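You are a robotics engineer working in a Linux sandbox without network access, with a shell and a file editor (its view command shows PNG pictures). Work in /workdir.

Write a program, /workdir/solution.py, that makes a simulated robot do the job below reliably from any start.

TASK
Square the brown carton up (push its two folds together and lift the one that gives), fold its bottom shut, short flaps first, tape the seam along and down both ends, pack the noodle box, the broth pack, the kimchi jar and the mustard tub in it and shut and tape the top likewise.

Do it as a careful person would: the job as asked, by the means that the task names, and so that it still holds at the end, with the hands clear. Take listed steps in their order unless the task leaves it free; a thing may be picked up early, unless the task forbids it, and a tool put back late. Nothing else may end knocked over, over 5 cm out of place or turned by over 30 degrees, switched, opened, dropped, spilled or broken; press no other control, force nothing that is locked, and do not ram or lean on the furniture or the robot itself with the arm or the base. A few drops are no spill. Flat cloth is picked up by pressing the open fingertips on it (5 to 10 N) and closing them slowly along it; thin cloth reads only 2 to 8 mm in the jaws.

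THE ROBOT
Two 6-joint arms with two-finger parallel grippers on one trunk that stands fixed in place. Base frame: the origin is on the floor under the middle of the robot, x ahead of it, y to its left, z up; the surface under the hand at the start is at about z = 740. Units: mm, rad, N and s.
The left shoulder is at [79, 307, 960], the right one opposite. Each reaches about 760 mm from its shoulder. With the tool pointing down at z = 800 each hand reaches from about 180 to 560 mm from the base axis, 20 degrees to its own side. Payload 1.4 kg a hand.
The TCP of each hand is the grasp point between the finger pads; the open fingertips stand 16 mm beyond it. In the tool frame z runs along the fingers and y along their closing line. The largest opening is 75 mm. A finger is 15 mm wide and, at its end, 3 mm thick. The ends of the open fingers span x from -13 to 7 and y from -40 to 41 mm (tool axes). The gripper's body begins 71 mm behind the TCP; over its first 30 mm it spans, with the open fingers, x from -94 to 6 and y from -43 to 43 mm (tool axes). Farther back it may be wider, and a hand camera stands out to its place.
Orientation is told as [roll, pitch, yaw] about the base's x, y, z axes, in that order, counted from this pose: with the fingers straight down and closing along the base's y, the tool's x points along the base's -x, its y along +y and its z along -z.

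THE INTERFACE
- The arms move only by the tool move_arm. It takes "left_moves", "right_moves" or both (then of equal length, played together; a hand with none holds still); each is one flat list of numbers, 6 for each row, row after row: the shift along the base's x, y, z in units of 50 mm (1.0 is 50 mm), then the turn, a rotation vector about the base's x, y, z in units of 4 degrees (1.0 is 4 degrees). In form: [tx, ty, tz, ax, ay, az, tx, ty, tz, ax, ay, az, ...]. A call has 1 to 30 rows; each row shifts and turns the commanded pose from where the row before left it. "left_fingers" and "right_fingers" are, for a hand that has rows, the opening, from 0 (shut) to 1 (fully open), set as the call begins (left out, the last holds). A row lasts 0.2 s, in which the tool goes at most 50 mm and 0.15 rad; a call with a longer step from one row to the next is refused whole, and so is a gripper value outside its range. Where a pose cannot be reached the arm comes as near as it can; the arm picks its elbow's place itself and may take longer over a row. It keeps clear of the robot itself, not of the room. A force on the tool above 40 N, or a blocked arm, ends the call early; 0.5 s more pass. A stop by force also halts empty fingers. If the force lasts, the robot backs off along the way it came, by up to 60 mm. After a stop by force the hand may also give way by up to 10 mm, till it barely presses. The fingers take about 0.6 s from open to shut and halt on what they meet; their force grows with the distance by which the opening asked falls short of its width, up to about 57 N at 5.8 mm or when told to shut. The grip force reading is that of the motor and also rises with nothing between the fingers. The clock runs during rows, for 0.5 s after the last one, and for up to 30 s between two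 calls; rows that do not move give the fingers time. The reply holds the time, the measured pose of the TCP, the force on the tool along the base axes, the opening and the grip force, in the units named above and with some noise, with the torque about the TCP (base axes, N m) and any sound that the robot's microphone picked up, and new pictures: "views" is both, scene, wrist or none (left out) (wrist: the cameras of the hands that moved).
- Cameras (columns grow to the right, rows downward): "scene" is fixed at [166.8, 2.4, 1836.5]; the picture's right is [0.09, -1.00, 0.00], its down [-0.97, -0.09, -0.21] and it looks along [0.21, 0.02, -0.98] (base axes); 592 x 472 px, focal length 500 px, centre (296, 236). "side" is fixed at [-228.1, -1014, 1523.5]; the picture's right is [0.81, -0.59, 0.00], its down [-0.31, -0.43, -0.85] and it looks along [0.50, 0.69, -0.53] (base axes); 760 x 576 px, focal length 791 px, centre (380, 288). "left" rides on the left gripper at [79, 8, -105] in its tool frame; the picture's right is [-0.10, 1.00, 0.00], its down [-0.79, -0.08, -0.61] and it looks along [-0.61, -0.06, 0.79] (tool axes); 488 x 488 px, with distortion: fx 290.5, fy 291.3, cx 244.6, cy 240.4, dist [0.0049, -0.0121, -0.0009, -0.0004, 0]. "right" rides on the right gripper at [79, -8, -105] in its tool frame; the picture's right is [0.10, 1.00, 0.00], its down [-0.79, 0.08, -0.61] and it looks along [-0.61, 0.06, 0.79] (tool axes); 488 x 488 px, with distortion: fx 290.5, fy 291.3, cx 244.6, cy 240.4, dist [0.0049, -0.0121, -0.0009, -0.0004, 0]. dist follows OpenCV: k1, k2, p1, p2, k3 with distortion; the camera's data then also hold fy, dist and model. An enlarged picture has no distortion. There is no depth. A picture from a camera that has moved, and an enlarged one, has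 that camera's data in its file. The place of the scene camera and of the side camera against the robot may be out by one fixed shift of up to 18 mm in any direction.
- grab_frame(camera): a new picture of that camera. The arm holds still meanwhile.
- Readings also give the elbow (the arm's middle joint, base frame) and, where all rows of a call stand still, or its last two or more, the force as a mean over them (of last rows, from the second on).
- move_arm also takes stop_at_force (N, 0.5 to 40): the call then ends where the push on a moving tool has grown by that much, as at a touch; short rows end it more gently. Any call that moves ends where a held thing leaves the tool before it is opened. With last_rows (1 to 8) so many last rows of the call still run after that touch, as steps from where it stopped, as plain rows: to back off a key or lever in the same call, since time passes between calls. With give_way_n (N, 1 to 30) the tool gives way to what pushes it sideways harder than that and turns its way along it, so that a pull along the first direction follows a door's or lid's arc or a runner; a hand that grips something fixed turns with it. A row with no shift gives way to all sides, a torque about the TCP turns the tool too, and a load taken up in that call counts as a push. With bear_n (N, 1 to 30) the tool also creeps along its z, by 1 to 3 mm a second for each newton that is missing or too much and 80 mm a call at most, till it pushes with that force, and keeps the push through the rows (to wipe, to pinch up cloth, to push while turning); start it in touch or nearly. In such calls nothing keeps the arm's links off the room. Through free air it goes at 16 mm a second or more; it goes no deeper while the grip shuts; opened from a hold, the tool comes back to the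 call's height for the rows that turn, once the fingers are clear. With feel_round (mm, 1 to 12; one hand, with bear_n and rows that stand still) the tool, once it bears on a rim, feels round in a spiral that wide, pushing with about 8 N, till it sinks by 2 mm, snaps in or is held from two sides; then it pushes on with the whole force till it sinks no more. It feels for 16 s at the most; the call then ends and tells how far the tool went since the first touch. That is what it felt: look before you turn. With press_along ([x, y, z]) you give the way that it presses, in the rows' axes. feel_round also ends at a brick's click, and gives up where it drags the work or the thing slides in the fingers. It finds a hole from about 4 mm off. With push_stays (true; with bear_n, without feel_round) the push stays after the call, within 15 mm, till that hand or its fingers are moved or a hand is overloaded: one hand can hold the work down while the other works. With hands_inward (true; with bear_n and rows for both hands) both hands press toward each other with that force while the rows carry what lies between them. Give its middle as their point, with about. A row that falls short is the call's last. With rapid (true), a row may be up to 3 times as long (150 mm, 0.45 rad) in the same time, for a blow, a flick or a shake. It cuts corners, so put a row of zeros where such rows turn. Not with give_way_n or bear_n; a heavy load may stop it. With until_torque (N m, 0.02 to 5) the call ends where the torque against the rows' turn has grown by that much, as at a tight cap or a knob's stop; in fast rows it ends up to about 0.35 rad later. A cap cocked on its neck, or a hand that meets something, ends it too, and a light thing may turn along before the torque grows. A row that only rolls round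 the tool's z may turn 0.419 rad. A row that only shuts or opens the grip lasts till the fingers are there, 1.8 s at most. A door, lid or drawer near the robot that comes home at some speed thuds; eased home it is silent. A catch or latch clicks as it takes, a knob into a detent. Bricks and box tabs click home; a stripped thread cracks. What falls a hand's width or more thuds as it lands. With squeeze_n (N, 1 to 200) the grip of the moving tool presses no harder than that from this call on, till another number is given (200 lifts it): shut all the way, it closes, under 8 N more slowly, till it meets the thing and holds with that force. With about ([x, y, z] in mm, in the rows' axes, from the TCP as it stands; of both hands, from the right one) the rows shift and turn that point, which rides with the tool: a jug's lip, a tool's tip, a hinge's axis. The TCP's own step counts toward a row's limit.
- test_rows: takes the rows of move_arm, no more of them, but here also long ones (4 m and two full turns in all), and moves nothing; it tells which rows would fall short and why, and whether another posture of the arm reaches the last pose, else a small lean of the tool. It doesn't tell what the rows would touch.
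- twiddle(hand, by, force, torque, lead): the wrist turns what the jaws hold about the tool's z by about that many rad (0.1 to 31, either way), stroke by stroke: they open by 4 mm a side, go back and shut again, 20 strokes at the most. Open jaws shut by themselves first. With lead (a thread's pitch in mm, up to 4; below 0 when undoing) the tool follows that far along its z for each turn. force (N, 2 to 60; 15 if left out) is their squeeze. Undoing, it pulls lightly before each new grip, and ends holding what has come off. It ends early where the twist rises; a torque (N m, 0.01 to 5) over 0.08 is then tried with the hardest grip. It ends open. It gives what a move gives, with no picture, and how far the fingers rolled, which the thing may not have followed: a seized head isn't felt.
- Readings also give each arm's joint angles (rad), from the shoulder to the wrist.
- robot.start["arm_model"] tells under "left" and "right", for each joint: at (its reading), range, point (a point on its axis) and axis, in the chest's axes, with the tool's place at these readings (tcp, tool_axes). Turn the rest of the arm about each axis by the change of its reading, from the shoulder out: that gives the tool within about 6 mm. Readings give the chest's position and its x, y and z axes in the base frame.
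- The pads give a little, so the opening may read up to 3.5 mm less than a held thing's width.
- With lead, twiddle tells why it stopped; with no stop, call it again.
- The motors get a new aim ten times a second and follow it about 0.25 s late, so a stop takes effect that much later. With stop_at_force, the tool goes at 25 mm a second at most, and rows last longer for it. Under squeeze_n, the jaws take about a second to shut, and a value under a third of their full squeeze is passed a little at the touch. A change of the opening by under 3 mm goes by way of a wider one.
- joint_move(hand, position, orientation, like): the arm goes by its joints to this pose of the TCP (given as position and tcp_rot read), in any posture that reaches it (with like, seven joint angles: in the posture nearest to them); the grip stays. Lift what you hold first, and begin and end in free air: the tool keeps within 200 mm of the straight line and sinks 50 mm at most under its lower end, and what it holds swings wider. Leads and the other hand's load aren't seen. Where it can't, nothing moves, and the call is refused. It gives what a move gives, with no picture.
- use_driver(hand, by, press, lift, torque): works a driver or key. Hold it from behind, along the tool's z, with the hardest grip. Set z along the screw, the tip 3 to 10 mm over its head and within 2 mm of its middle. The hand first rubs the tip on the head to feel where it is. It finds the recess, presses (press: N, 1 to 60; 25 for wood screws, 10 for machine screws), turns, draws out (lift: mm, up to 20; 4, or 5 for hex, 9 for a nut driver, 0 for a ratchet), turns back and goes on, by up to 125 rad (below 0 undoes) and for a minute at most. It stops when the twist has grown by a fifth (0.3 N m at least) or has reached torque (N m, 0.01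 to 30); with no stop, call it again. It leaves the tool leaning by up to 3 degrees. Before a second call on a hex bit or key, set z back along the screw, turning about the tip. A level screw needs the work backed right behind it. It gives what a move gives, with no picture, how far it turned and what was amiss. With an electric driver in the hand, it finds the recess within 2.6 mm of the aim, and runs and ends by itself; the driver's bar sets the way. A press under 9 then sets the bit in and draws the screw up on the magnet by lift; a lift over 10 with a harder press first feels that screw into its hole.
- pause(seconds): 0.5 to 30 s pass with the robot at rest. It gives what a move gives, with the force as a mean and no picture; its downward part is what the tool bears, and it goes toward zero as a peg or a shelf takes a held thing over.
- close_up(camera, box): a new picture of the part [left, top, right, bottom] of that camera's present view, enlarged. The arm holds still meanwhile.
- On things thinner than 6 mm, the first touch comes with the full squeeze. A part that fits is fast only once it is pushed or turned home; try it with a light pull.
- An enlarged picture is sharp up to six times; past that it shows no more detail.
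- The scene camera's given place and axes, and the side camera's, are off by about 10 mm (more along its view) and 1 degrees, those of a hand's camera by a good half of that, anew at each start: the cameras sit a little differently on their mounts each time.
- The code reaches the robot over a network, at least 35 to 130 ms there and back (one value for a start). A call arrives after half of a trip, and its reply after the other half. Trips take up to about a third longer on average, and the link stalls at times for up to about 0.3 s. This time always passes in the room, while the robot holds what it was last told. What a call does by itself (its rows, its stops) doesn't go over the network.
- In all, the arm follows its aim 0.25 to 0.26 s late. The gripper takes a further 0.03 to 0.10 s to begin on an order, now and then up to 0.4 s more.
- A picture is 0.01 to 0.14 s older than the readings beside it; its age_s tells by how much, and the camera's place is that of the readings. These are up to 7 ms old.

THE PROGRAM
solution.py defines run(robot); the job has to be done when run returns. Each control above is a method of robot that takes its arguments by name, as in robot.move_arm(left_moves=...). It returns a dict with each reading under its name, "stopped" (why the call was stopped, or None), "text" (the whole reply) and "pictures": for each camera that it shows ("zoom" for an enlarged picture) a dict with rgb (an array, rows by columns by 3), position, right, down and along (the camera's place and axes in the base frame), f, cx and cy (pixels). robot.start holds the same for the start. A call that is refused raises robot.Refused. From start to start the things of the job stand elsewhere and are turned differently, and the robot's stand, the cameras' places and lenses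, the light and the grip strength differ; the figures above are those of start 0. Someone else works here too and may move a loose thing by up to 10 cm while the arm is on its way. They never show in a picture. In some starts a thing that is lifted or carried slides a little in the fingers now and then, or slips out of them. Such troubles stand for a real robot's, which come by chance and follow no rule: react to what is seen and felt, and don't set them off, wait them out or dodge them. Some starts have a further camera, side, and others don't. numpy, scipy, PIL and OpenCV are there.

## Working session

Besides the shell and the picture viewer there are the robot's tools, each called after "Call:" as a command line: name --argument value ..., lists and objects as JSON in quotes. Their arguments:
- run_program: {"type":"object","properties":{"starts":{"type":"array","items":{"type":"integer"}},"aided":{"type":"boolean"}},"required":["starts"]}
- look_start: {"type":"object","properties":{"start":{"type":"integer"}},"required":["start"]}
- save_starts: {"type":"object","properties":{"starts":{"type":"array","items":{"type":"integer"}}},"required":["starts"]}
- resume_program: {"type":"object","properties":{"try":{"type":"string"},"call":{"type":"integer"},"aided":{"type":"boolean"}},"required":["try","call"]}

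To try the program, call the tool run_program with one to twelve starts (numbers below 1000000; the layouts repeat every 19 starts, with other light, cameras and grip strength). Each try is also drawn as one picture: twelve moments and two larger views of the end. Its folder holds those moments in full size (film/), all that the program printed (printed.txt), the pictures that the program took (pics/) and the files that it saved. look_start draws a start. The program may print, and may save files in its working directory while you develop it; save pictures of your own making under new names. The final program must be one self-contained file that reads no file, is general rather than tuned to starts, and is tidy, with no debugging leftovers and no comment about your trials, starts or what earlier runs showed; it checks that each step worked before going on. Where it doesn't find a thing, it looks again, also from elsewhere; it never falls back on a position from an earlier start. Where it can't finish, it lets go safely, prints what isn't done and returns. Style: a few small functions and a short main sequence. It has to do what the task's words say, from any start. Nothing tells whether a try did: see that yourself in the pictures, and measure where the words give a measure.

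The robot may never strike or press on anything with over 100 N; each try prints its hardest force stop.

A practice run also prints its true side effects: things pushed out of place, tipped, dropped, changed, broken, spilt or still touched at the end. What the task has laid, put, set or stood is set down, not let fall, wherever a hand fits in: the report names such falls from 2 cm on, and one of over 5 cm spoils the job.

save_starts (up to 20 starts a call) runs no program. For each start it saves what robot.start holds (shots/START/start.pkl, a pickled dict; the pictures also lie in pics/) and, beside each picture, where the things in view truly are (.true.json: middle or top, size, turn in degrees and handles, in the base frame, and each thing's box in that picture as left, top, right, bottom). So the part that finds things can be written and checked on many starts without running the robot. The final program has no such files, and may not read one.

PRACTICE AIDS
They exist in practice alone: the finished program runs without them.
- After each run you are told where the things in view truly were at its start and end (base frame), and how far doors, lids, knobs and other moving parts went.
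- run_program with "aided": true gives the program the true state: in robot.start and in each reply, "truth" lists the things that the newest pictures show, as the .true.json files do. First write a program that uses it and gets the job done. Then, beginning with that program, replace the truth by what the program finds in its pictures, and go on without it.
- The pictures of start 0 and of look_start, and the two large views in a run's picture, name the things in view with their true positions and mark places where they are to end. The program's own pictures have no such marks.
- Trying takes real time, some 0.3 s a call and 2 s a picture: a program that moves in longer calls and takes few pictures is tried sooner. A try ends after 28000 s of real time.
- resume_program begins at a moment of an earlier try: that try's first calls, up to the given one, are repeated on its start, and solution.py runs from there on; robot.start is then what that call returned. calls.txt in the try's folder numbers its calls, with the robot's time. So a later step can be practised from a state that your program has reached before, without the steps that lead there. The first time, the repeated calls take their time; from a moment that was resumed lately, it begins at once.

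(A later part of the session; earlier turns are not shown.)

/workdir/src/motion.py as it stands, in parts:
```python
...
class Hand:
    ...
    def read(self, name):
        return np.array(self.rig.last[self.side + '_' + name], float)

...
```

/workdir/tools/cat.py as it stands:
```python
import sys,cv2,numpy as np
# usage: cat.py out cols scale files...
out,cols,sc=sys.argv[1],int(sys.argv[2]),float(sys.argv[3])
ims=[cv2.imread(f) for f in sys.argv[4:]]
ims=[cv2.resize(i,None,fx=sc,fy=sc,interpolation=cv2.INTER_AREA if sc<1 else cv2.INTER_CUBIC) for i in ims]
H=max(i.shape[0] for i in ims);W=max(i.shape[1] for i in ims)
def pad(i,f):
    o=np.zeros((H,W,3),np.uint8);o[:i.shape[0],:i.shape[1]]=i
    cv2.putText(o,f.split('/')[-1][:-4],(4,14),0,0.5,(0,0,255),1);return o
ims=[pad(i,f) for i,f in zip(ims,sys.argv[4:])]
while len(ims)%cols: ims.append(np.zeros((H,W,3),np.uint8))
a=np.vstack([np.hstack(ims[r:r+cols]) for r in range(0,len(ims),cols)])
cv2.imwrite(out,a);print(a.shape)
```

View /workdir/runs/087_start109/film.png

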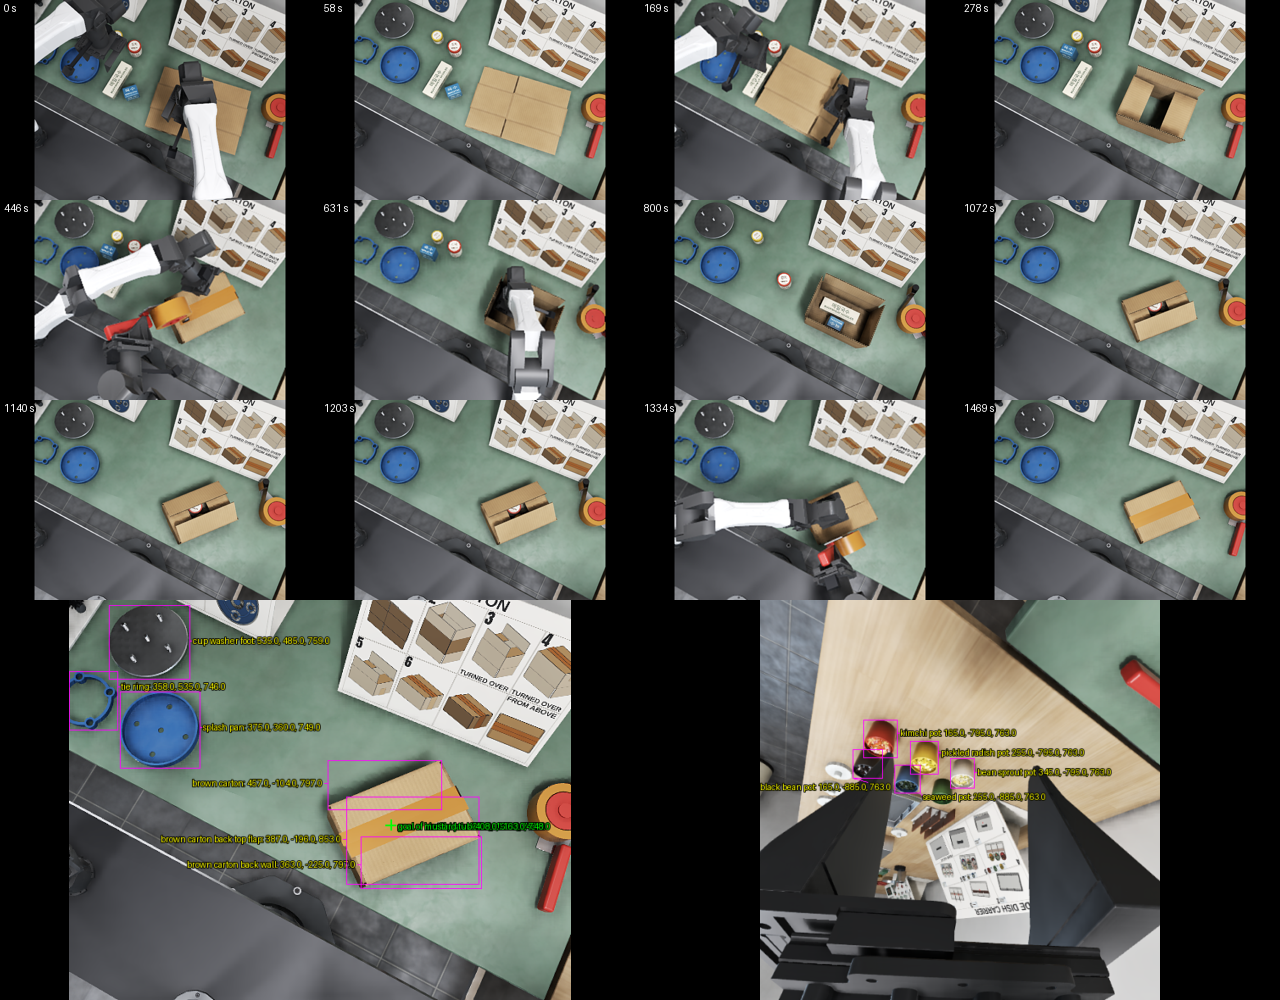

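```bash
cd /workdir && cat src/tape.py
```

```text
# ---------------------------------------------------------------- taping

class Gun:
    """The tape gun. Its frame starts in the handle, with its length toward the roller."""

    ROLL, ROLLER, WEIGHT_AT, HALF_WIDTH, RADIUS = vec(130, 26, 0), vec(234, -35, 29), vec(118, 10, 29), 23, 10
    CARRY = vec(25, 0, 27), DOWN
    WORK = vec(50, 0, 27), aim(vec(0.4, 0, -1), X)

    def __init__(self, scene):
        self.scene, self.hand, self.grip, self.strip, self.lost = scene, scene.rig.right, None, None, False
        self.place = self.home = self.search(Frame(scene.edge.at(150)[0], scene.carton.origin[1] - 300))
        self.hand.go(*self.hand.rise(960))

    def search(self, near):
        _, found = self.scene.search(self.hand, [GUN], [near.moved(a, b) for b in (0, -120, 120) for a in (0, 120)])
        check(found, 'the tape gun is not in sight')
        return found

    def sight(self, grip, above):
        """Look at the gun from above a grip; gives how far it lies from where it was thought to lie."""
        hand, place = self.hand, self.place
        P, R = place.world(grip[0]) + above * Z, place.axes @ grip[1]
        hand.go(*hand.route(P, R, TABLE + 27 + above, TCP), jaws=OPENING)
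        seen = self.scene.close_view(hand).find(GUN, place, 130, 20, 3) or self.search(place)
        self.place = Frame(*seen.origin[:2], seen.azimuth, np.clip(seen.origin[2], TABLE - 2, TABLE + 8))
        return seen.distance(place)

    def seize(self, grip):
        """Close in on the handle by the hand's camera and grip it."""
        hand = self.hand
        check([self.sight(grip, above) for above in (75, 75, 40)][-1] < 15, 'the tape gun is not where it was')
        if self.grip is None and self.place.distance(self.home) > 35:
            self.home = self.place
        hand.go(self.lying(self.place, grip, 0), jaws=50, speed=80)
        hand.grip(0, rows=5, squeeze_n=200)
        check(17 < hand.width < 27, 'the fingers missed the tape gun')
        self.grip, self.strip = grip, None
        hand.holds, hand.weight, hand.centre = 'tape gun', 3.8, grip[1].T @ (self.WEIGHT_AT - grip[0])

    def lying(self, place, grip, lift):
        P = place.world(grip[0]) + lift * Z
        return self.hand.pose(P, self.hand.leaned(P, place.axes @ grip[1], TCP), point=TCP)

    def release(self):
        """Set the gun down at its place."""
        hand, place = self.hand, self.place
        hand.go(self.lying(place, self.grip, 12), speed=120)
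        hand.weight = 0
        hand.go(self.lying(place, self.grip, -1), speed=40)
        hand.grip(60)
        hand.holds = None
        hand.go(self.lying(place, self.grip, 100))

    def lay(self, goal, grip=CARRY):
        """Shift the gun just above the table, and turn it about its roll, mostly toward the end of the way."""
        self.seize(grip)
        start, self.place = self.place, Frame(*goal.origin[:2], goal.azimuth, self.place.origin[2])
        first, last = start.moved(*self.ROLL), self.place.moved(*self.ROLL)
        twist = last.azimuth - first.azimuth
        way = [first.toward(last, t).moved(by=twist * (t * t - t)) for t in np.linspace(0, 1, 8)]
        self.hand.go(*[self.lying(roll.moved(*-self.ROLL), grip, 14) for roll in way], speed=120)
        self.release()

    def recover(self):
        """Find the gun if it has fallen, and bring it to the ready place with the grip that the wrist can reach."""
        if self.lost:
            ready = self.ready_place()
            self.place = self.search(self.place.moved(*self.WEIGHT_AT[:2] / 2)).facing(ready.azimuth + 30, 360)
            twist = self.place.azimuth - azimuth_of(self.place.origin - SHOULDER['right'])
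            self.lay(ready, self.WORK if twist > 95 else self.CARRY)
            self.lost = False

    def ready_place(self):
        """Where the gun must lie for the wrist to grip it the other way round, as taping needs."""
        x, y, _ = self.home.world(self.ROLL) - SHOULDER['right']
        y = min(y + 30, self.scene.station.origin[1] - SHOULDER['right'][1] - 260)
        x = min(x, np.sqrt(480 ** 2 - y ** 2))
        return Frame(*SHOULDER['right'][:2] + (x, y), azimuth_of((x, y)) + 66).moved(*-self.ROLL)

    def take(self):
        """Pick the gun up for taping."""
        self.recover()
        ready = self.ready_place()
        if self.place.distance(ready) < 40:
            self.sight(self.WORK, 75)
        if self.place.distance(ready) > 40 or not -8 < self.place.azimuth - ready.azimuth < 25:
            self.lay(ready)
        self.seize(self.WORK)
        self.hand.go(self.lying(self.place, self.WORK, 60), self.lying(self.place, self.WORK, 150), speed=150)

    def put_down(self):
        """Take the gun away from the strip that it was laying, if any, and lay it in its place."""
        if self.strip:
            self.hand.go(self.strip.waiting())
            self.hand.go(*self.hand.swing(self.lying(self.place, self.grip, 150)))
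        self.release()
        self.hand.go(*self.hand.rise(930))

    def fell(self):
        """The gun has left the fingers, and will be looked for below where it was."""
        self.place = Frame(*self.hand.where(self.hand.centre)[:2], self.place.azimuth).moved(*-self.WEIGHT_AT[:2])
        self.lost = True


class Strip:
    """One strip of tape, laid by feel. Places are the roller's: along the seam, across it and above the hinges."""

    END, TOP, DEPTH = OUTER_LONG / 2 + Gun.RADIUS, CARD + Gun.RADIUS, -48

    def __init__(self, gun, seam):
        self.hand, self.seam, self.tilt, self.drift = gun.hand, seam, 25, ZERO
        self.rips, self.attached = 0, False
        self.roller = Gun.WORK[1].T @ (Gun.ROLLER - Gun.WORK[0])

    def where(self):
        return self.seam.local(self.hand.where(self.roller))

    def axes(self, tilt):
        """The tool's axes with the gun standing on the seam, its handle leaning ahead by a tilt."""
        self.tilt, along = tilt, self.seam.along
        length, side = -cos(tilt) * Z - sin(tilt) * along, sin(tilt) * Z - cos(tilt) * along
        return np.column_stack([length, side, np.cross(length, side)]) @ Gun.WORK[1]

    def aim(self, place, tilt, push=ZERO):
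        return self.hand.pose(self.seam.world(place), self.axes(tilt), self.seam.axes @ push, self.roller)

    def waiting(self):
        return self.aim(vec(-60, 190, 1030 - self.seam.origin[2]), 25)

    def go(self, *steps, speed=70):
        self.hand.go(*[self.aim(vec(*place), tilt) for *place, tilt in steps], speed=speed)

    def feel(self, place, tilt, push, tries=6):
        """From a place on, go the way of a push till the roller meets the carton; gives where."""
        met = self.hand.bear(self.seam.world(place), self.axes(tilt), self.seam.axes @ push, self.roller, tries)
        return self.seam.local(met)

    def gauge(self, inward, face):
        """Ease off a face of the carton whose place is known, and correct the roller's place in the hand by it."""
        self.hand.go(self.aim(self.where() - self.drift, self.tilt, 2 * inward), speed=60)
        error = np.clip((self.where() - face) @ inward, -30, 30) * inward
        self.roller = self.roller - self.hand.axes.T @ self.seam.axes @ error

    def listen(self):
        """The tape rips off the roll once for each two centimetres that stick; True where it was heard to snap."""
        heard = [sound for sound in self.hand.rig.listen() if sound in ('rip', 'snap')]
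        self.rips += heard.count('rip')
        self.attached = heard[-1] == 'rip' if heard else self.attached
        return 'snap' in heard

    def roll(self, steps, inward, force):
        """Roll through places on a face of the carton, pressing on it."""
        start = self.where()
        self.drift = level(self.drift, inward)
        for *place, tilt in steps:
            place = self.where() + level(place - self.where(), inward)
            self.hand.go(self.aim(place - self.drift, tilt, force * inward), speed=60)
            self.drift = np.clip(self.drift + level(self.where() - place, inward) / 2, -15, 15)
            check(abs((self.where() - start) @ inward) < 30, 'the tape gun ran off the carton')
            check(not self.listen() or self.where()[2] < -30, 'the tape tore')

    def stick(self, steps, inward, force, enough):
        """Roll till enough tape has stuck, if need be again a little to either side."""
        for sidestep in (0, 9, -18):
            if sidestep:
                *first, tilt = steps[0]
                off, self.seam = self.where() - 14 * inward, self.seam.moved(b=sidestep)
                self.go((*off - self.drift, self.tilt), (*off + level(first - off, inward) - self.drift, tilt))
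                self.roll(steps[:1], inward, force)
            self.roll(steps, inward, force)
            if self.rips >= enough:
                self.rips = 0
                return
        raise Failed('the tape did not stick')

    def line_up(self):
        """Find the seam: touch the top beside it, and then the long wall twice with the end of the roller."""
        self.go((-72, 52, 75, 18), (-72, 52, 42, 18), speed=180)
        self.feel(vec(-72, 52, 28), 18, -6 * Z)
        self.gauge(-Z, self.TOP * Z)
        touches, beside = [], 150
        self.go((-72, 52, 35, 18), (-72, beside, 35, 20), speed=180)
        for along in (-72, 55):
            self.go((along, beside, -18, 20), speed=200)
            touches.append(self.feel(vec(along, beside - 16, -18), 20, -2.5 * Y, 5))
            beside = touches[-1][1] + 26
            self.go((along, beside, -18, 20))
        x, y, _ = self.seam.world(np.mean(touches, 0))
        wall = Frame(x, y, self.seam.azimuth + azimuth_of(touches[1] - touches[0]), self.seam.origin[2])
        self.seam = wall.moved(wall.local(self.seam.origin)[0], -Gun.HALF_WIDTH - OUTER_SHORT / 2)

    def up_first_end(self):
        self.go((-165, 125, -18, 12), (-165, 0, self.DEPTH, 10), speed=180)
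        self.feel(vec(-140, 0, self.DEPTH), 10, 2.5 * X)
        self.stick([(0, 0, z, 10) for z in (self.DEPTH, *np.linspace(self.DEPTH + 1, -9, 5))], X, 6.5, 2)
        self.gauge(X, -self.END * X)

    def onto_top(self):
        self.go((-130, 0, -5, 10), (-128, 0, 26, 14), (-99, 0, 26, 18), (-99, 0, 15, 18))
        self.drift = ZERO
        self.along_top(-99, -99, -86, -72, enough=2)

    def along_top(self, *places, enough=1):
        self.stick([(along, 0, 0, np.interp(along, (-30, 55, 97), (18, 43, 50))) for along in places], -Z, 6.5, enough)

    def down_last_end(self):
        self.gauge(-Z, self.TOP * Z)
        for out in (146, 168):
            self.go((self.where()[0], 0, 28, 50), (out, 0, 28, 50), (out, 0, -13, 50))
            self.drift = np.clip(self.where() - (out, 0, -13), -10, 10)
            if self.drift[2] < 5:
                break
        self.feel(vec(self.where()[0] - 8, 0, -13) - self.drift, 50, -1.5 * X, 7)
        for force in (1.5, 3.5):
            self.roll([(0, 0, -13, 50)], -X, force)
        self.stick([(0, 0, z, 50) for z in (*np.linspace(-14, self.DEPTH, 4), self.DEPTH)], -X, 6, 2)

    def cut(self):
        """Tip the gun onto its blade till the tape is heard to snap."""
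        for tilt in (44, 36, 28, 20):
            if self.attached:
                self.roll([(0, 0, self.DEPTH, tilt)], -X, 4)

    def withdraw(self):
        """Take the gun off whichever face it is on, and up."""
        place = self.where()
        off = place + 18 * unit(np.r_[place[:2] * (abs(place[:2]) > (100, 80)), 1])
        self.go((*off, self.tilt), (*off[:2], max(off[2], 30), self.tilt),
                (*place[:2], max(off[2], 70), min(self.tilt, 35)), speed=100)


def hold_both_flaps(hand, seam):
    """Press both long flaps shut, one with each finger; gives the push that must be aimed for to hold the carton."""
    R = aim(slant(-seam.along, 42), seam.along)
    hand.go(*hand.swing(hand.pose(seam.at(20, 0, 110), R)), jaws=OPENING)
    hand.go(*[hand.pose(seam.at(20, 0, z), R, -push * Z) for z, push in ((55, 0), (25, 5), (12, 10))], speed=60)
    push = -(22 - np.clip(hand.read('force')[2] - 13, 0, 14)) * Z
    hand.go(hand.pose(seam.at(20), R, push), jaws=41, speed=25)
    check(-12 < seam.local(hand.where())[2] < 16, 'the long flaps would not shut')
    return push


def change_hold(hand, seam, push):
    """Take the hand off the seam and out of the gun's way; gives the aims that then hold the carton behind the gun."""
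    R, P = aim(slant(-seam.along, 42), seam.along), seam.at(-35, -36)
    ways = (turn(Z, azimuth) @ X for azimuth in range(-95, -40, 5))
    Q = next((Q for Q in (aim(slant(way, 46), -way) for way in ways) if hand.reaches(P, Q)), R)
    hand.go(hand.pose(seam.at(20), R), hand.pose(seam.at(20, 0, 35), R), hand.pose(seam.at(0, -90, 40), Q), speed=120)
    return [hand.pose(P + 25 * Z, Q), hand.pose(P + 2 * Z, Q), hand.pose(P, Q, 3 * seam.along + push)]


def lay_strip(rig, strip):
    """Up one end, along the top and down the other end, while the left hand holds the carton."""
    push = hold_both_flaps(rig.left, strip.seam)
    strip.line_up()
    rig.listen()
    strip.up_first_end()
    strip.onto_top()
    hold = change_hold(rig.left, strip.seam, push)
    for first in (-57, -15, 27):
        strip.along_top(first, first + 14, first + 28)
    rig.left.go(*hold, speed=60)
    strip.along_top(68, 82, 97)
    strip.down_last_end()
    strip.cut()


def tape(scene, height, squeeze):
    """Turn the carton so that the gun's handle will pass the left arm, and tape its seam."""
    turn_to(scene, height, azimuth_of(SHOULDER['left'] - scene.station.origin) + 17, squeeze)
    rig, gun, shut = scene.rig, scene.gun, standing(height + CARD)
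    scene.state = shut + folded(height, 49, 49)
    gun.take()
    gun.strip = strip = Strip(gun, scene.carton.moved(z=height))
    rig.right.go(*rig.right.swing(strip.waiting()), speed=150)
    try:
        lay_strip(rig, strip)
    finally:
        strip.withdraw()
        rig.left.relax()
        rig.left.go(*rig.left.rise(TABLE + height + 75), jaws=OPENING, speed=100)
        rig.park(rig.left)
    check(strip.listen() or not strip.attached, 'the tape was not cut')
    persist(scene, put_gun_aside)
    scene.find_carton(shut)
    check(scene.is_shut(), 'the flaps did not stay shut')


def put_gun_aside(scene):
    gun = scene.gun
    gun.put_down() if gun.hand.holds else gun.recover()


def put_gun_back(scene):
    gun = scene.gun
    gun.recover()
    gun.lay(gun.home)
    gun.sight(gun.CARRY, 75)
    scene.rig.park()
    check(gun.place.distance(gun.home) < 25 and abs(gun.place.azimuth - gun.home.azimuth) < 15,
          'the tape gun is not back in its place')
```

```bash
cd /workdir && cat src/vision.py; for s in 107 108 110 111 95; do echo == $s; grep -n -B7 -A3 "FAILED" runs/087_start$s/log.txt | cut -c1-170 | head -42; done
```

```text
# ---------------------------------------------------------------- seeing

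def trimmed(mask, size):
    """A mask without its parts that are thinner than a size."""
    return cv2.morphologyEx(mask, cv2.MORPH_OPEN, np.ones((size, size)))


def bridged(mask, size):
    """A mask without its gaps that are narrower than a size."""
    return cv2.morphologyEx(mask, cv2.MORPH_CLOSE, np.ones((size, size)))


class Shape:
    """How a thing looks: its convex parts, the turn after which they look the same, its own colour and
    that colour's share of it, and the colours inside and outside its outline."""

    def __init__(self, parts, period, colour, share, inside='thing', outside='table'):
        self.parts, self.period, self.colour, self.share = parts, period, colour, share
        self.inside, self.outside = inside, outside
        self.size = np.ptp(np.vstack(parts), axis=0)


class View:
    """A picture with its camera, sorted by colour."""

    def __init__(self, picture, shift=ZERO):
        self.origin = picture['position'] + shift
        self.axes = np.column_stack([picture[k] for k in ('right', 'down', 'along')])
        self.lens = np.array([[picture['f'], 0, picture['cx']], [0, picture.get('fy', picture['f']), picture['cy']], Z])
        rgb = picture['rgb']
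        if picture.get('dist') is not None:
            rgb = cv2.undistort(rgb, self.lens, np.array(picture['dist'], float))
        r, g, b = np.log(cv2.GaussianBlur(rgb.astype(np.float32), (0, 0), 0.7) + 12).transpose(2, 0, 1)
        green, warm, light = g - (r + b) / 2, (r - b) / 2, (r + g + b) / 3
        white = (abs(green) < 0.04) & (abs(warm) < 0.12) & (light > 4)
        if white.mean() > 0.003:
            warm = warm - np.median(warm[white])
        table = (green > 0.1) & (abs(warm) < 0.1)
        light = light - (np.median(light[table]) if table.mean() > 0.01 else np.percentile(light, 70))
        least_green = np.interp(light, (-1, 0, 0.3), (0.1, 0.075, 0.04))
        table = (green - warm > least_green) & (green + warm > 0.03) & (abs(warm) < 0.15) & (r < 5.5)
        dark = (light < -0.35) & ~table & (abs(warm) < 0.13) & (green > -0.1)
        red = (green < -0.12) & (warm > 0.15)
        brown = (warm > 0.12) & (green > -0.06) & (green < 0.16) & ~table
        grey = (light < 0.1) & ~table & (abs(warm) < 0.1) & (green > -0.1)
        masks = {'table': table, 'dark': dark, 'light': ~dark, 'thing': ~table & ~dark, 'grey': grey, 'not grey': ~grey,
                 'red': red, 'not red': ~red & ~dark, 'brown': brown, 'not brown': ~brown,
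                 'pale': (light > -0.1) & ~table & (abs(warm - 0.03) < 0.12) & (green > -0.05),
                 'tape': (warm > 0.25) & (green > 0.08) & (green < 0.62 * warm),
                 'blue': warm < -0.17, 'bluish': bridged(np.uint8(warm < -0.08), 5),
                 'yellow': (green > 0.16) & (warm > 0.2), 'lightness': light}
        self.masks = {name: mask.astype(np.float32) for name, mask in masks.items()}

    def project(self, P):
        seen = (P - self.origin) @ self.axes @ self.lens.T
        return seen[..., :2] / np.maximum(seen[..., 2:], 1)

    def sample(self, mask, pixels):
        return cv2.remap(self.masks[mask], pixels.astype(np.float32), None, cv2.INTER_LINEAR)

    def outline(self, parts):
        """Points along the common outline of convex parts, and the way out at each in the picture."""
        points, normals, hulls = [], [], []
        for part in parts:
            pixels = self.project(part).astype(np.float32)
            hull = cv2.convexHull(pixels, returnPoints=False).ravel()
            hulls.append(pixels[hull])
            for i, j in zip(hull, np.roll(hull, -1)):
                step = pixels[j] - pixels[i]
                count = int(np.clip(norm(step) / 3, 1, 60))
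                points += [part[i] + (part[j] - part[i]) * (k + 0.5) / count for k in range(count)]
                normals += [unit((step[1], -step[0]))] * count
        points, normals = np.array(points), np.array(normals)
        outer = [all(cv2.pointPolygonTest(hull, tuple(pixel), False) < 0 for hull in hulls)
                 for pixel in self.project(points) + 3 * normals]
        return points[outer], normals[outer]

    def ignore(self, decoys):
        """Leave out what is brown without the carton; count glare on card, and all that card encloses, as carton."""
        card = np.maximum(self.masks['brown'], self.masks['tape']) * ~decoys
        glare = bridged(trimmed(card, 15), 35) * (1 - self.masks['table']) * self.masks['light']
        card = binary_fill_holes(bridged(np.maximum(card, glare), 5)) | decoys
        self.masks['brown'], self.masks['not brown'] = (card & ~decoys).astype(np.float32), (~card).astype(np.float32)

    def edges(self, pixels, normals, reach, inside, outside):
        """How far out from each pixel the inside gives way to the outside, and whether it does."""
        steps = np.arange(-reach - 4, reach + 4.1, 0.5)
        lines = pixels[:, None] + steps[:, None] * normals[:, None]
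        inner, outer = (uniform_filter1d(self.sample(mask, lines), 5) for mask in (inside, outside))
        score = inner[:, :-12] * outer[:, 12:] * (1 - 0.25 * abs(steps[6:-6]) / reach)
        best = steps[6:-6][score.argmax(1)]
        weight = score ** 4 * (abs(steps[6:-6] - best[:, None]) < 4) + 1e-9
        return weight @ steps[6:-6] / weight.sum(1), score.max(1) > 0.5

    def slide(self, points, normals, offsets, mask, step):
        """The offset that puts most points of an outline on the border of a mask, and their share."""
        pixels = self.project(points + offsets[:, None])
        shares = (self.sample(mask, pixels - step * normals) * (1 - self.sample(mask, pixels + step * normals))).mean(1)
        return offsets[shares.argmax()], shares.max()

    def fit(self, parts, origin, axes, spread, reach, inside, outside):
        """Shift and turn a model till its outline lies on edges; spread: how far (mm, degrees) it may be off.
        Gives its origin, its axes and the share of its outline that was found."""
        def posed(points, x):
            return origin + x[:3] + (points - origin) @ Rotation.from_rotvec(x[3:] * RAD).as_matrix().T

        parts, x = [origin + part @ axes.T for part in parts], np.zeros(6)
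        pixel = norm(origin - self.origin) / self.lens[0, 0]
        for share in (1, 1, 0.6, 0.4, 0.25, 0.15, 0.1):
            points, normals = self.outline([posed(part, x) for part in parts])
            pixels = self.project(points)
            width = max(3.0, round(share * reach / pixel))
            gaps, found = self.edges(pixels, normals, width, inside, outside)
            points = origin + (points - origin - x[:3]) @ Rotation.from_rotvec(x[3:] * RAD).as_matrix()
            shifts = [self.project(posed(points, x + d)) - pixels for d in np.eye(6)]
            slopes = np.column_stack([(shift * normals).sum(1) for shift in shifts])
            step, prior = np.zeros(6), np.diag(30 / np.square(spread))
            for _ in range(4):
                weights = found / (1 + np.square((gaps - slopes @ step) / (0.4 * width)))
                step = np.linalg.solve(slopes.T * weights @ slopes + prior, slopes.T @ (weights * gaps) - prior @ x)
            x = x + step
        visible = np.mean(sum(self.sample(mask, pixels[:, None]) for mask in (inside, outside)) > 0.5)
        support = np.mean(found & (abs(gaps - slopes @ step) < max(1.5, 2.5 / pixel))) / max(visible, 0.75)
        return origin + x[:3], Rotation.from_rotvec(x[3:] * RAD).as_matrix() @ axes, support

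    def guesses(self, shape, near, radius):
        """The likeliest places of a shape within a radius, with their scores, from a map at the shape's height."""
        cell = max(3.0, shape.size[:2].min() / 25)
        extent = int(np.linalg.norm(np.vstack(shape.parts)[:, :2], axis=1).max() / cell) + 6
        span = np.arange(-int(radius / cell) - extent, int(radius / cell) + extent + 1) * cell
        plane = np.stack(np.broadcast_arrays(near[0] + span, near[1] + span[:, None], TABLE + 0.7 * shape.size[2]), -1)
        maps = [self.sample(name, self.project(plane)) for name in (shape.colour, shape.inside, shape.outside)]
        azimuths, scores = np.arange(0, shape.period, 10), []
        for azimuth in azimuths:
            body = np.zeros((2 * extent + 1,) * 2, np.float32)
            for part in shape.parts:
                corners = np.round((part @ turn(Z, azimuth).T)[:, :2] / cell + extent).astype(np.int32)
                cv2.fillConvexPoly(body, cv2.convexHull(corners), 1)
            rim = cv2.dilate(body, np.ones((9, 9))) - cv2.dilate(body, np.ones((3, 3)))
            colour, full, free = (cv2.filter2D(m, -1, k / k.sum()) for m, k in zip(maps, (body, body, rim)))
            scores.append(np.minimum(colour / shape.share, 1) * full ** 2 * (0.2 + free))
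        best, guesses = np.max(scores, 0) * (np.hypot(span, span[:, None]) <= radius), []
        while best.max() > 0.15 and len(guesses) < 3:
            i, j = np.unravel_index(best.argmax(), best.shape)
            guesses.append((Frame(*plane[i, j, :2], azimuths[np.argmax([s[i, j] for s in scores])]), float(best[i, j])))
            cv2.circle(best, (int(j), int(i)), extent // 2, 0, -1)
        return guesses

    def match(self, shape, guess, depth, tilt):
        """The place near a guess where a shape fits, and the share of its outline found there."""
        spread, top = vec(30, 30, depth, tilt, tilt, 15), shape.size[2]
        origin, axes, support = self.fit(shape.parts, guess.origin, guess.axes, spread, 12 + top / 8,
                                         shape.inside, shape.outside)
        x, y, z = origin + top * (axes[:, 2] - Z)
        return Frame(x, y, azimuth_of(axes[:, 0]), z), support

    def misfit(self, shape, place):
        """How wide (pixels) the border is, on average, in which a shape at a place and the picture differ."""
        body = np.zeros_like(self.masks[shape.inside])
        for part in shape.parts:
            corners = np.round(16 * self.project(place.world(part))).astype(np.int32)
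            cv2.fillConvexPoly(body, cv2.convexHull(corners), 1, shift=4)
        round_it = cv2.dilate(body, np.ones((61, 61))) - body
        wrong = body * self.masks[shape.outside] + round_it * self.masks[shape.inside]
        return wrong.sum() / (4 * np.sqrt(body.sum() + 1))

    def isolated(self, shape):
        """The shape as told from any background by the convex patches of its own colour."""
        own = bridged(trimmed(self.masks[shape.colour], 2), 7)
        for contour in cv2.findContours(own.astype(np.uint8), cv2.RETR_EXTERNAL, cv2.CHAIN_APPROX_SIMPLE)[0]:
            cv2.fillConvexPoly(own, cv2.convexHull(contour), 1)
        self.masks['patch'], self.masks['no patch'] = own, (1 - own) * self.masks['light']
        return Shape(shape.parts, shape.period, shape.colour, shape.share, 'patch', 'no patch')

    def best_match(self, shape, near, radius, depth, tilt):
        guesses = self.guesses(shape, near.origin, radius)
        if guesses and shape.period > 1:
            guess, score = guesses[0]
            guesses += [(guess.moved(by=by), score) for by in (near.azimuth - guess.azimuth, shape.period / 2)]
        matches = [(*self.match(shape, guess, depth, tilt), score) for guess, score in guesses]
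        return max(matches, key=lambda m: m[1] * m[2], default=(None, 0, 0))[:2]

    def rate(self, shape, near, radius, depth=1, tilt=0.01, doubt=0):
        """Where a shape fits best, and the share of its outline found; the table may seem off by a depth and a tilt.
        If that share is under doubt against the table, the shape is also looked for by its own colour."""
        matches = [self.best_match(shape, near, radius, depth, tilt)]
        if matches[0][1] < doubt:
            matches.append(self.best_match(self.isolated(shape), near, radius, depth, tilt))
        return max(matches, key=lambda m: m[1])

    def find(self, shape, near, *how, **options):
        """Where a shape stands, or None."""
        frame, support = self.rate(shape, near, *how, **options)
        return frame.facing(near.azimuth, shape.period) if support > 0.3 else None
== 107
96-606#276 pick_up l kimchi jar (0.00,[ 0  0 41],R) 875 None -> None w52.6 mount[-5  4  2]
97-617#280 let_go l 40 -> None [322 349 784]
98-621#284 find_carton  -> F(405,-148,740|92) h190 misfit 2.1 rW=88
99-621#284 plan_move noodle box -> None 
100-621#284 plan_move mustard tub -> (F(572,-12,740|-0),(3.00,[ 0  0 15],R),(3.00,[ 0  0 15],R)) 
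101-621#284 plan_move mustard tub None -> (F(572,-12,740|-0),(3.00,[ 0  0 15],R),(3.00,[ 0  0 15],R)) 
102-648#286   wrist mustard  F(537,97,753|0) 0.53  true ([502.0, 189.0, 760.0], -35.0, 0)
103:648#286 pick_up l mustard tub (3.00,[ 0  0 15],R) 875 None FAILED Failed the mustard tub is not where it was
104-658#292 back_off  -> None 
105-658#293 find_carton  -> F(405,-148,740|92) h190 misfit 2.1 rW=88
106-658#293 plan_move mustard tub None -> (F(572,-12,740|-1),(3.00,[ 0  0 15],R),(3.00,[ 0  0 15],R)) 
107-674#295   wrist mustard  F(507,182,746|1) 0.46  true ([502.0, 189.0, 760.0], -35.0, 0)
108:674#295 pick_up l mustard tub (3.00,[ 0  0 15],R) 875 None FAILED Failed the mustard tub is not where it was
109-685#301 back_off  -> None 
110-685#302 find_carton  -> F(405,-148,740|92) h190 misfit 2.1 rW=88
111-685#302 plan_move mustard tub None -> (F(572,-12,740|-15),(3.00,[ 0  0 15],R),(3.00,[ 0  0 15],R)) 
== 108
4- 22#10   wrist red tape F(354,-488,729|-2) 0.96  true ([347.0, -489.0, 769.0], -4.0, 0)
5- 24#11 survey  -> None F(400,-170,740|90)nooF(393,165,740|3)[390.0, 156.0, 757.0] broF(420,95,740|-11)[420.0, 87.0, 772.0] kimF(581,65,740|-0)[580.0, 58.0, 770.0] musF(
6- 25#12 ======== SAVED step 1
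7- 25#12 plan_move broth pack -> (F(488,240,740|-26),(0.00,[ 0  0 45],R),(0.00,[ 0  0 45],R)) 
8- 25#12 plan_move broth pack None -> (F(488,240,740|-26),(0.00,[ 0  0 45],R),(0.00,[ 0  0 45],R)) 
9- 32#14   wrist broth pa F(422,93,737|-11) 0.86  true ([420.0, 87.0, 772.0], 168.0, 0)
10- 34#16   wrist broth pa F(415,85,781|-95) 0.78  true ([420.0, 87.0, 772.0], 168.0, 0)
11: 34#16 pick_up l broth pack (0.00,[ 0  0 45],R) 875 None FAILED Failed the broth pack is not where it was
12- 48#26 back_off  -> None 
13- 48#27 find_carton  -> F(439,-172,740|81) h9 misfit 0.8 rW=2
14- 48#27 plan_move broth pack None -> (F(500,252,740|-95),(0.00,[ 0  0 45],R),(0.00,[ 0  0 45],R)) 
15- 56#29   wrist broth pa F(418,87,738|170) 0.89  true ([420.0, 87.0, 772.0], 168.0, 0)
16: 56#29 pick_up l broth pack (0.00,[ 0  0 45],R) 875 None FAILED Failed the broth pack is not where it was
17- 67#35 back_off  -> None 
18- 67#36 find_carton  -> F(439,-172,740|81) h9 misfit 0.8 rW=2
19- 67#36 plan_move broth pack None -> (F(488,240,740|-25),(0.00,[ 0  0 45],R),(0.00,[ 0  0 45],R)) 
== 110
94-588#275 find_packed noodle box -> [ 421 -157  748] 
95-588#275 pack noodle box -> None 
96-589#276 ======== SAVED step 8
97-589#276 plan_move broth pack -> (F(416,84,740|-109),(3.00,[ 0  0 39],R),(3.00,[ 0  0 39],R)) 
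98-589#276 plan_move broth pack None -> (F(416,84,740|-109),(3.00,[ 0  0 39],R),(3.00,[ 0  0 39],R)) 
99-596#278   wrist broth pa F(562,200,734|-67) 0.82  true ([574.0, 194.0, 772.0], -65.0, 0)
100-598#280   wrist broth pa F(634,192,728|-69) 0.96  true ([621.0, 188.0, 772.0], -64.0, 0)
101:598#280 pick_up l broth pack (3.00,[ 0  0 39],R) 875 None FAILED Failed the broth pack is not where it was
102:598#280 pack broth pack FAILED Failed the broth pack is not where it was
103-609#286 back_off  -> None 
104-609#287 find_carton  -> F(398,-157,740|90) h190 misfit 2.6 rW=87
105-609#287 plan_move broth pack -> (F(428,72,740|-114),(3.00,[ 0  0 39],R),(3.00,[ 0  0 39],R)) 
== 111
18- 92#36 pick_up l kimchi jar (0.00,[ 0  0 41],R) 875 None -> None w52.8 mount[-6  2  5]
19-101#40 let_go l 40 -> None [260  85 784]
20-108#44 find_carton  -> F(308,-249,740|94) h9 misfit 1.1 rW=2
21-108#44 plan_move broth pack -> (F(500,180,740|87),(0.00,[ 0  0 45],R),(0.00,[ 0  0 45],R)) 
22-108#44 plan_move broth pack None -> (F(500,180,740|87),(0.00,[ 0  0 45],R),(0.00,[ 0  0 45],R)) 
23-117#46   wrist broth pa F(368,11,740|47) 1.02  true ([367.0, 9.0, 772.0], 45.0, 0)
24-118#48   wrist broth pa F(448,21,735|38) 0.88  true ([442.0, 15.0, 772.0], 44.0, 0)
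25:118#48 pick_up l broth pack (0.00,[ 0  0 45],R) 875 None FAILED Failed the broth pack is not where it was
26-129#54 back_off  -> None 
27-129#55 find_carton  -> F(308,-250,740|94) h9 misfit 1.1 rW=2
28-129#55 plan_move broth pack None -> (F(500,120,740|68),(0.00,[ 0  0 45],R),(0.00,[ 0  0 45],R)) 
== 95
100-658#281 pick_up l kimchi jar (1.00,[ 0  0 39],R) 875 None -> None w52.9 mount[  6  -3 -14]
101-668#285 let_go l 40 -> None [486  23 780]
102-674#289 find_carton  -> F(392,-156,740|91) h190 misfit 1.3 rW=88 rB=92
103-674#289 plan_move mustard tub -> (F(440,120,740|30),(0.00,[ 0  0 21],R),(0.00,[ 0  0 21],R)) 
104-674#289 plan_move mustard tub None -> (F(440,120,740|30),(0.00,[ 0  0 21],R),(0.00,[ 0  0 21],R)) 
105-691#291   wrist mustard  F(428,79,736|1) 0.95  true ([425.0, 84.0, 760.0], 170.0, 0)
106-692#293   wrist mustard  F(426,79,738|0) 0.87  true ([425.0, 84.0, 760.0], 170.0, 0)
107:694#295 pick_up l mustard tub (0.00,[ 0  0 21],R) 875 None FAILED Failed the fingers landed on the mustard tub
108-704#301 back_off  -> None 
109-704#302 find_carton  -> F(392,-155,740|91) h190 misfit 1.3 rW=88 rB=92
110-704#302 plan_move mustard tub None -> (F(440,120,740|-45),(0.00,[ 0  0 21],R),(0.00,[ 0  0 21],R)) 
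```

```bash
cd /workdir && cat > tools/picof.py <<'E'
import glob, os
def picof(run, call):
    run = '/workdir/runs/' + run
    grabs = [int(l.split()[0]) for l in open(run + '/calls.txt') if 'grab_frame' in l]
    pics = [p for p in sorted(glob.glob(run + '/pics/*.png')) if not os.path.basename(p).startswith('000')]
    assert len(pics) == len(grabs), (len(pics), len(grabs))
    return pics[grabs.index(call)]
E
python3 - <<'E'
exec(open('/workdir/tools/picof.py').read())
import subprocess
fs=[picof('087_start109',522),picof('087_start109',524),picof('087_start108',16),picof('087_start107',286),picof('087_start107',295),picof('087_start95',293)]
print(fs)
subprocess.run(['python3','tools/cat.py','view/a.png','3','0.9']+fs)
E
grep -n "mustard" runs/087_start107/log.txt | cut -c1-260 | head -20; sed -n 104,116p runs/087_start95/log.txt | cut -c1-200
```

```text
14: 58#29 plan_move mustard tub -> (F(512,180,740|-0),(2.00,[ 0  0 17],R),(2.00,[ 0  0 17],R)) 
15: 58#29 plan_move mustard tub None -> (F(512,180,740|-0),(2.00,[ 0  0 17],R),(2.00,[ 0  0 17],R)) 
16: 72#31   wrist mustard  F(584,59,746|-0) 1.03  true ([571.0, 69.0, 760.0], -36.0, 0)
17: 73#33   wrist mustard  F(581,62,745|-1) 0.99  true ([571.0, 69.0, 760.0], -36.0, 0)
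18: 79#36 pick_up l mustard tub (2.00,[ 0  0 17],R) 875 None -> None w44.6 mount[-5  4  2]
100:621#284 plan_move mustard tub -> (F(572,-12,740|-0),(3.00,[ 0  0 15],R),(3.00,[ 0  0 15],R)) 
101:621#284 plan_move mustard tub None -> (F(572,-12,740|-0),(3.00,[ 0  0 15],R),(3.00,[ 0  0 15],R)) 
102:648#286   wrist mustard  F(537,97,753|0) 0.53  true ([502.0, 189.0, 760.0], -35.0, 0)
103:648#286 pick_up l mustard tub (3.00,[ 0  0 15],R) 875 None FAILED Failed the mustard tub is not where it was
106:658#293 plan_move mustard tub None -> (F(572,-12,740|-1),(3.00,[ 0  0 15],R),(3.00,[ 0  0 15],R)) 
107:674#295   wrist mustard  F(507,182,746|1) 0.46  true ([502.0, 189.0, 760.0], -35.0, 0)
108:674#295 pick_up l mustard tub (3.00,[ 0  0 15],R) 875 None FAILED Failed the mustard tub is not where it was
111:685#302 plan_move mustard tub None -> (F(572,-12,740|-15),(3.00,[ 0  0 15],R),(3.00,[ 0  0 15],R)) 
112:700#304   wrist mustard  F(527,176,744|-0) 0.52  true ([502.0, 189.0, 760.0], -35.0, 0)
113:702#306   wrist mustard  F(547,170,732|0) 0.65  true ([502.0, 189.0, 760.0], -35.0, 0)
114:703#308   wrist mustard  F(504,183,766|2) 0.52  true ([502.0, 189.0, 760.0], -35.0, 0)
115:704#310   wrist mustard  F(523,177,744|-0) 0.53  true ([502.0, 189.0, 760.0], -35.0, 0)
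116:710#313 pick_up l mustard tub (3.00,[ 0  0 15],R) 875 None -> None w43.5 mount[-4  4  2]
176:980#435 plan_move mustard tub -> (F(428,60,740|-15),(3.00,[ 0  0 15],R),(3.00,[ 0  0 15],R)) 
177:980#435 plan_move mustard tub None -> (F(428,60,740|-15),(3.00,[ 0  0 15],R),(3.00,[ 0  0 15],R)) 
674#289 plan_move mustard tub None -> (F(440,120,740|30),(0.00,[ 0  0 21],R),(0.00,[ 0  0 21],R)) 
691#291   wrist mustard  F(428,79,736|1) 0.95  true ([425.0, 84.0, 760.0], 170.0, 0)
692#293   wrist mustard  F(426,79,738|0) 0.87  true ([425.0, 84.0, 760.0], 170.0, 0)
694#295 pick_up l mustard tub (0.00,[ 0  0 21],R) 875 None FAILED Failed the fingers landed on the mustard tub
704#301 back_off  -> None 
704#302 find_carton  -> F(392,-155,740|91) h190 misfit 1.3 rW=88 rB=92
704#302 plan_move mustard tub None -> (F(440,120,740|-45),(0.00,[ 0  0 21],R),(0.00,[ 0  0 21],R)) 
715#304   wrist mustard  F(428,85,740|-0) 0.88  true ([425.0, 84.0, 760.0], 170.0, 0)
717#306   wrist mustard  F(429,87,740|-1) 0.86  true ([425.0, 84.0, 760.0], 170.0, 0)
722#309 pick_up l mustard tub (0.00,[ 0  0 21],R) 875 None -> None w44.5 mount[  6  -3 -14]
730#313 let_go l 40 -> None [440 121 758]
736#317 find_carton  -> F(392,-156,740|91) h190 misfit 1.3 rW=88 rB=92
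736#317 plan_move noodle box -> None Traceback (most recent call last):
  File "<stdin>", line 3, in <module>
  File "<string>", line 7, in picof
ValueError: 522 is not in list
```

View /workdir/view/a.png

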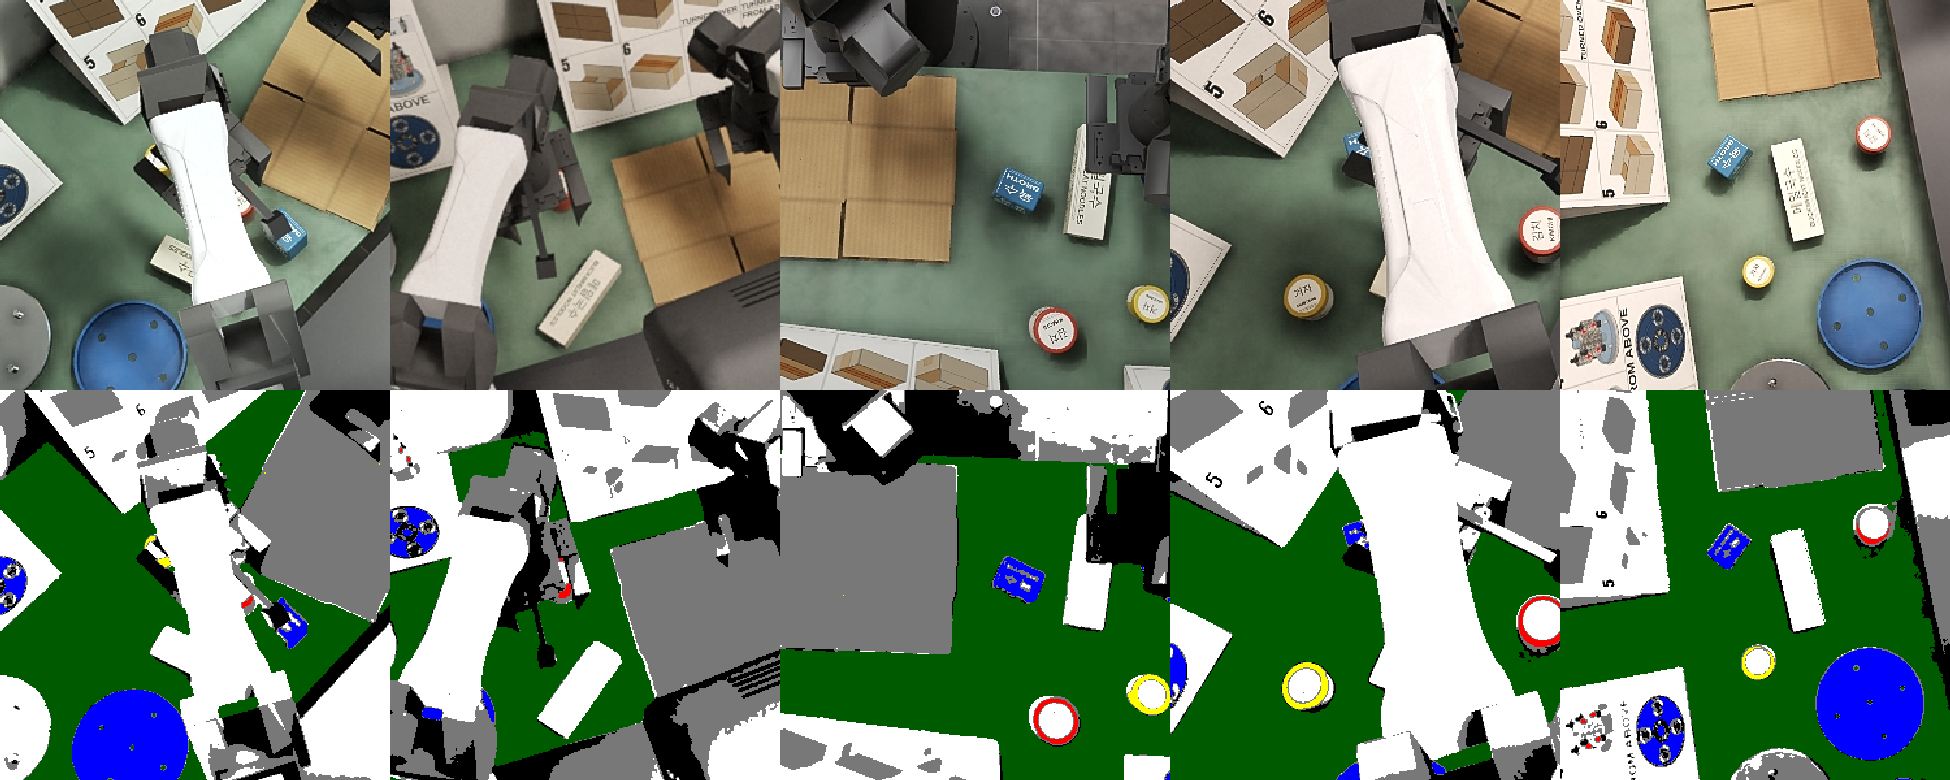

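```bash
cd /workdir && sed -i 's/return pics\[grabs.index(call)\]/return pics[min(range(len(grabs)), key=lambda k: abs(grabs[k] - call - 0.1))]/' tools/picof.py && grep -n "grab_frame" runs/087_start109/calls.txt | sed -n '/^5[12]/p' | cut -c1-80; python3 - <<'E'
exec(open('/workdir/tools/picof.py').read())
import subprocess
fs=[picof('087_start109',521),picof('087_start109',523),picof('087_start108',16),picof('087_start107',286),picof('087_start107',306),picof('087_start95',293)]
print(fs)
subprocess.run(['python3','tools/cat.py','view/a.png','3','0.9']+fs)
E
```

```text
515:515 1139.9 s grab_frame
517:517 1142.8 s grab_frame
519:519 1146.8 s grab_frame
521:521 1148.7 s grab_frame
523:523 1150.5 s grab_frame
(878, 1317, 3)
['/workdir/runs/087_start109/pics/564_right.png', '/workdir/runs/087_start109/pics/566_right.png', '/workdir/runs/087_start108/pics/020_left.png', '/workdir/runs/087_start107/pics/322_left.png', '/workdir/runs/087_start107/pics/343_left.png', '/workdir/runs/087_start95/pics/327_left.png']
```

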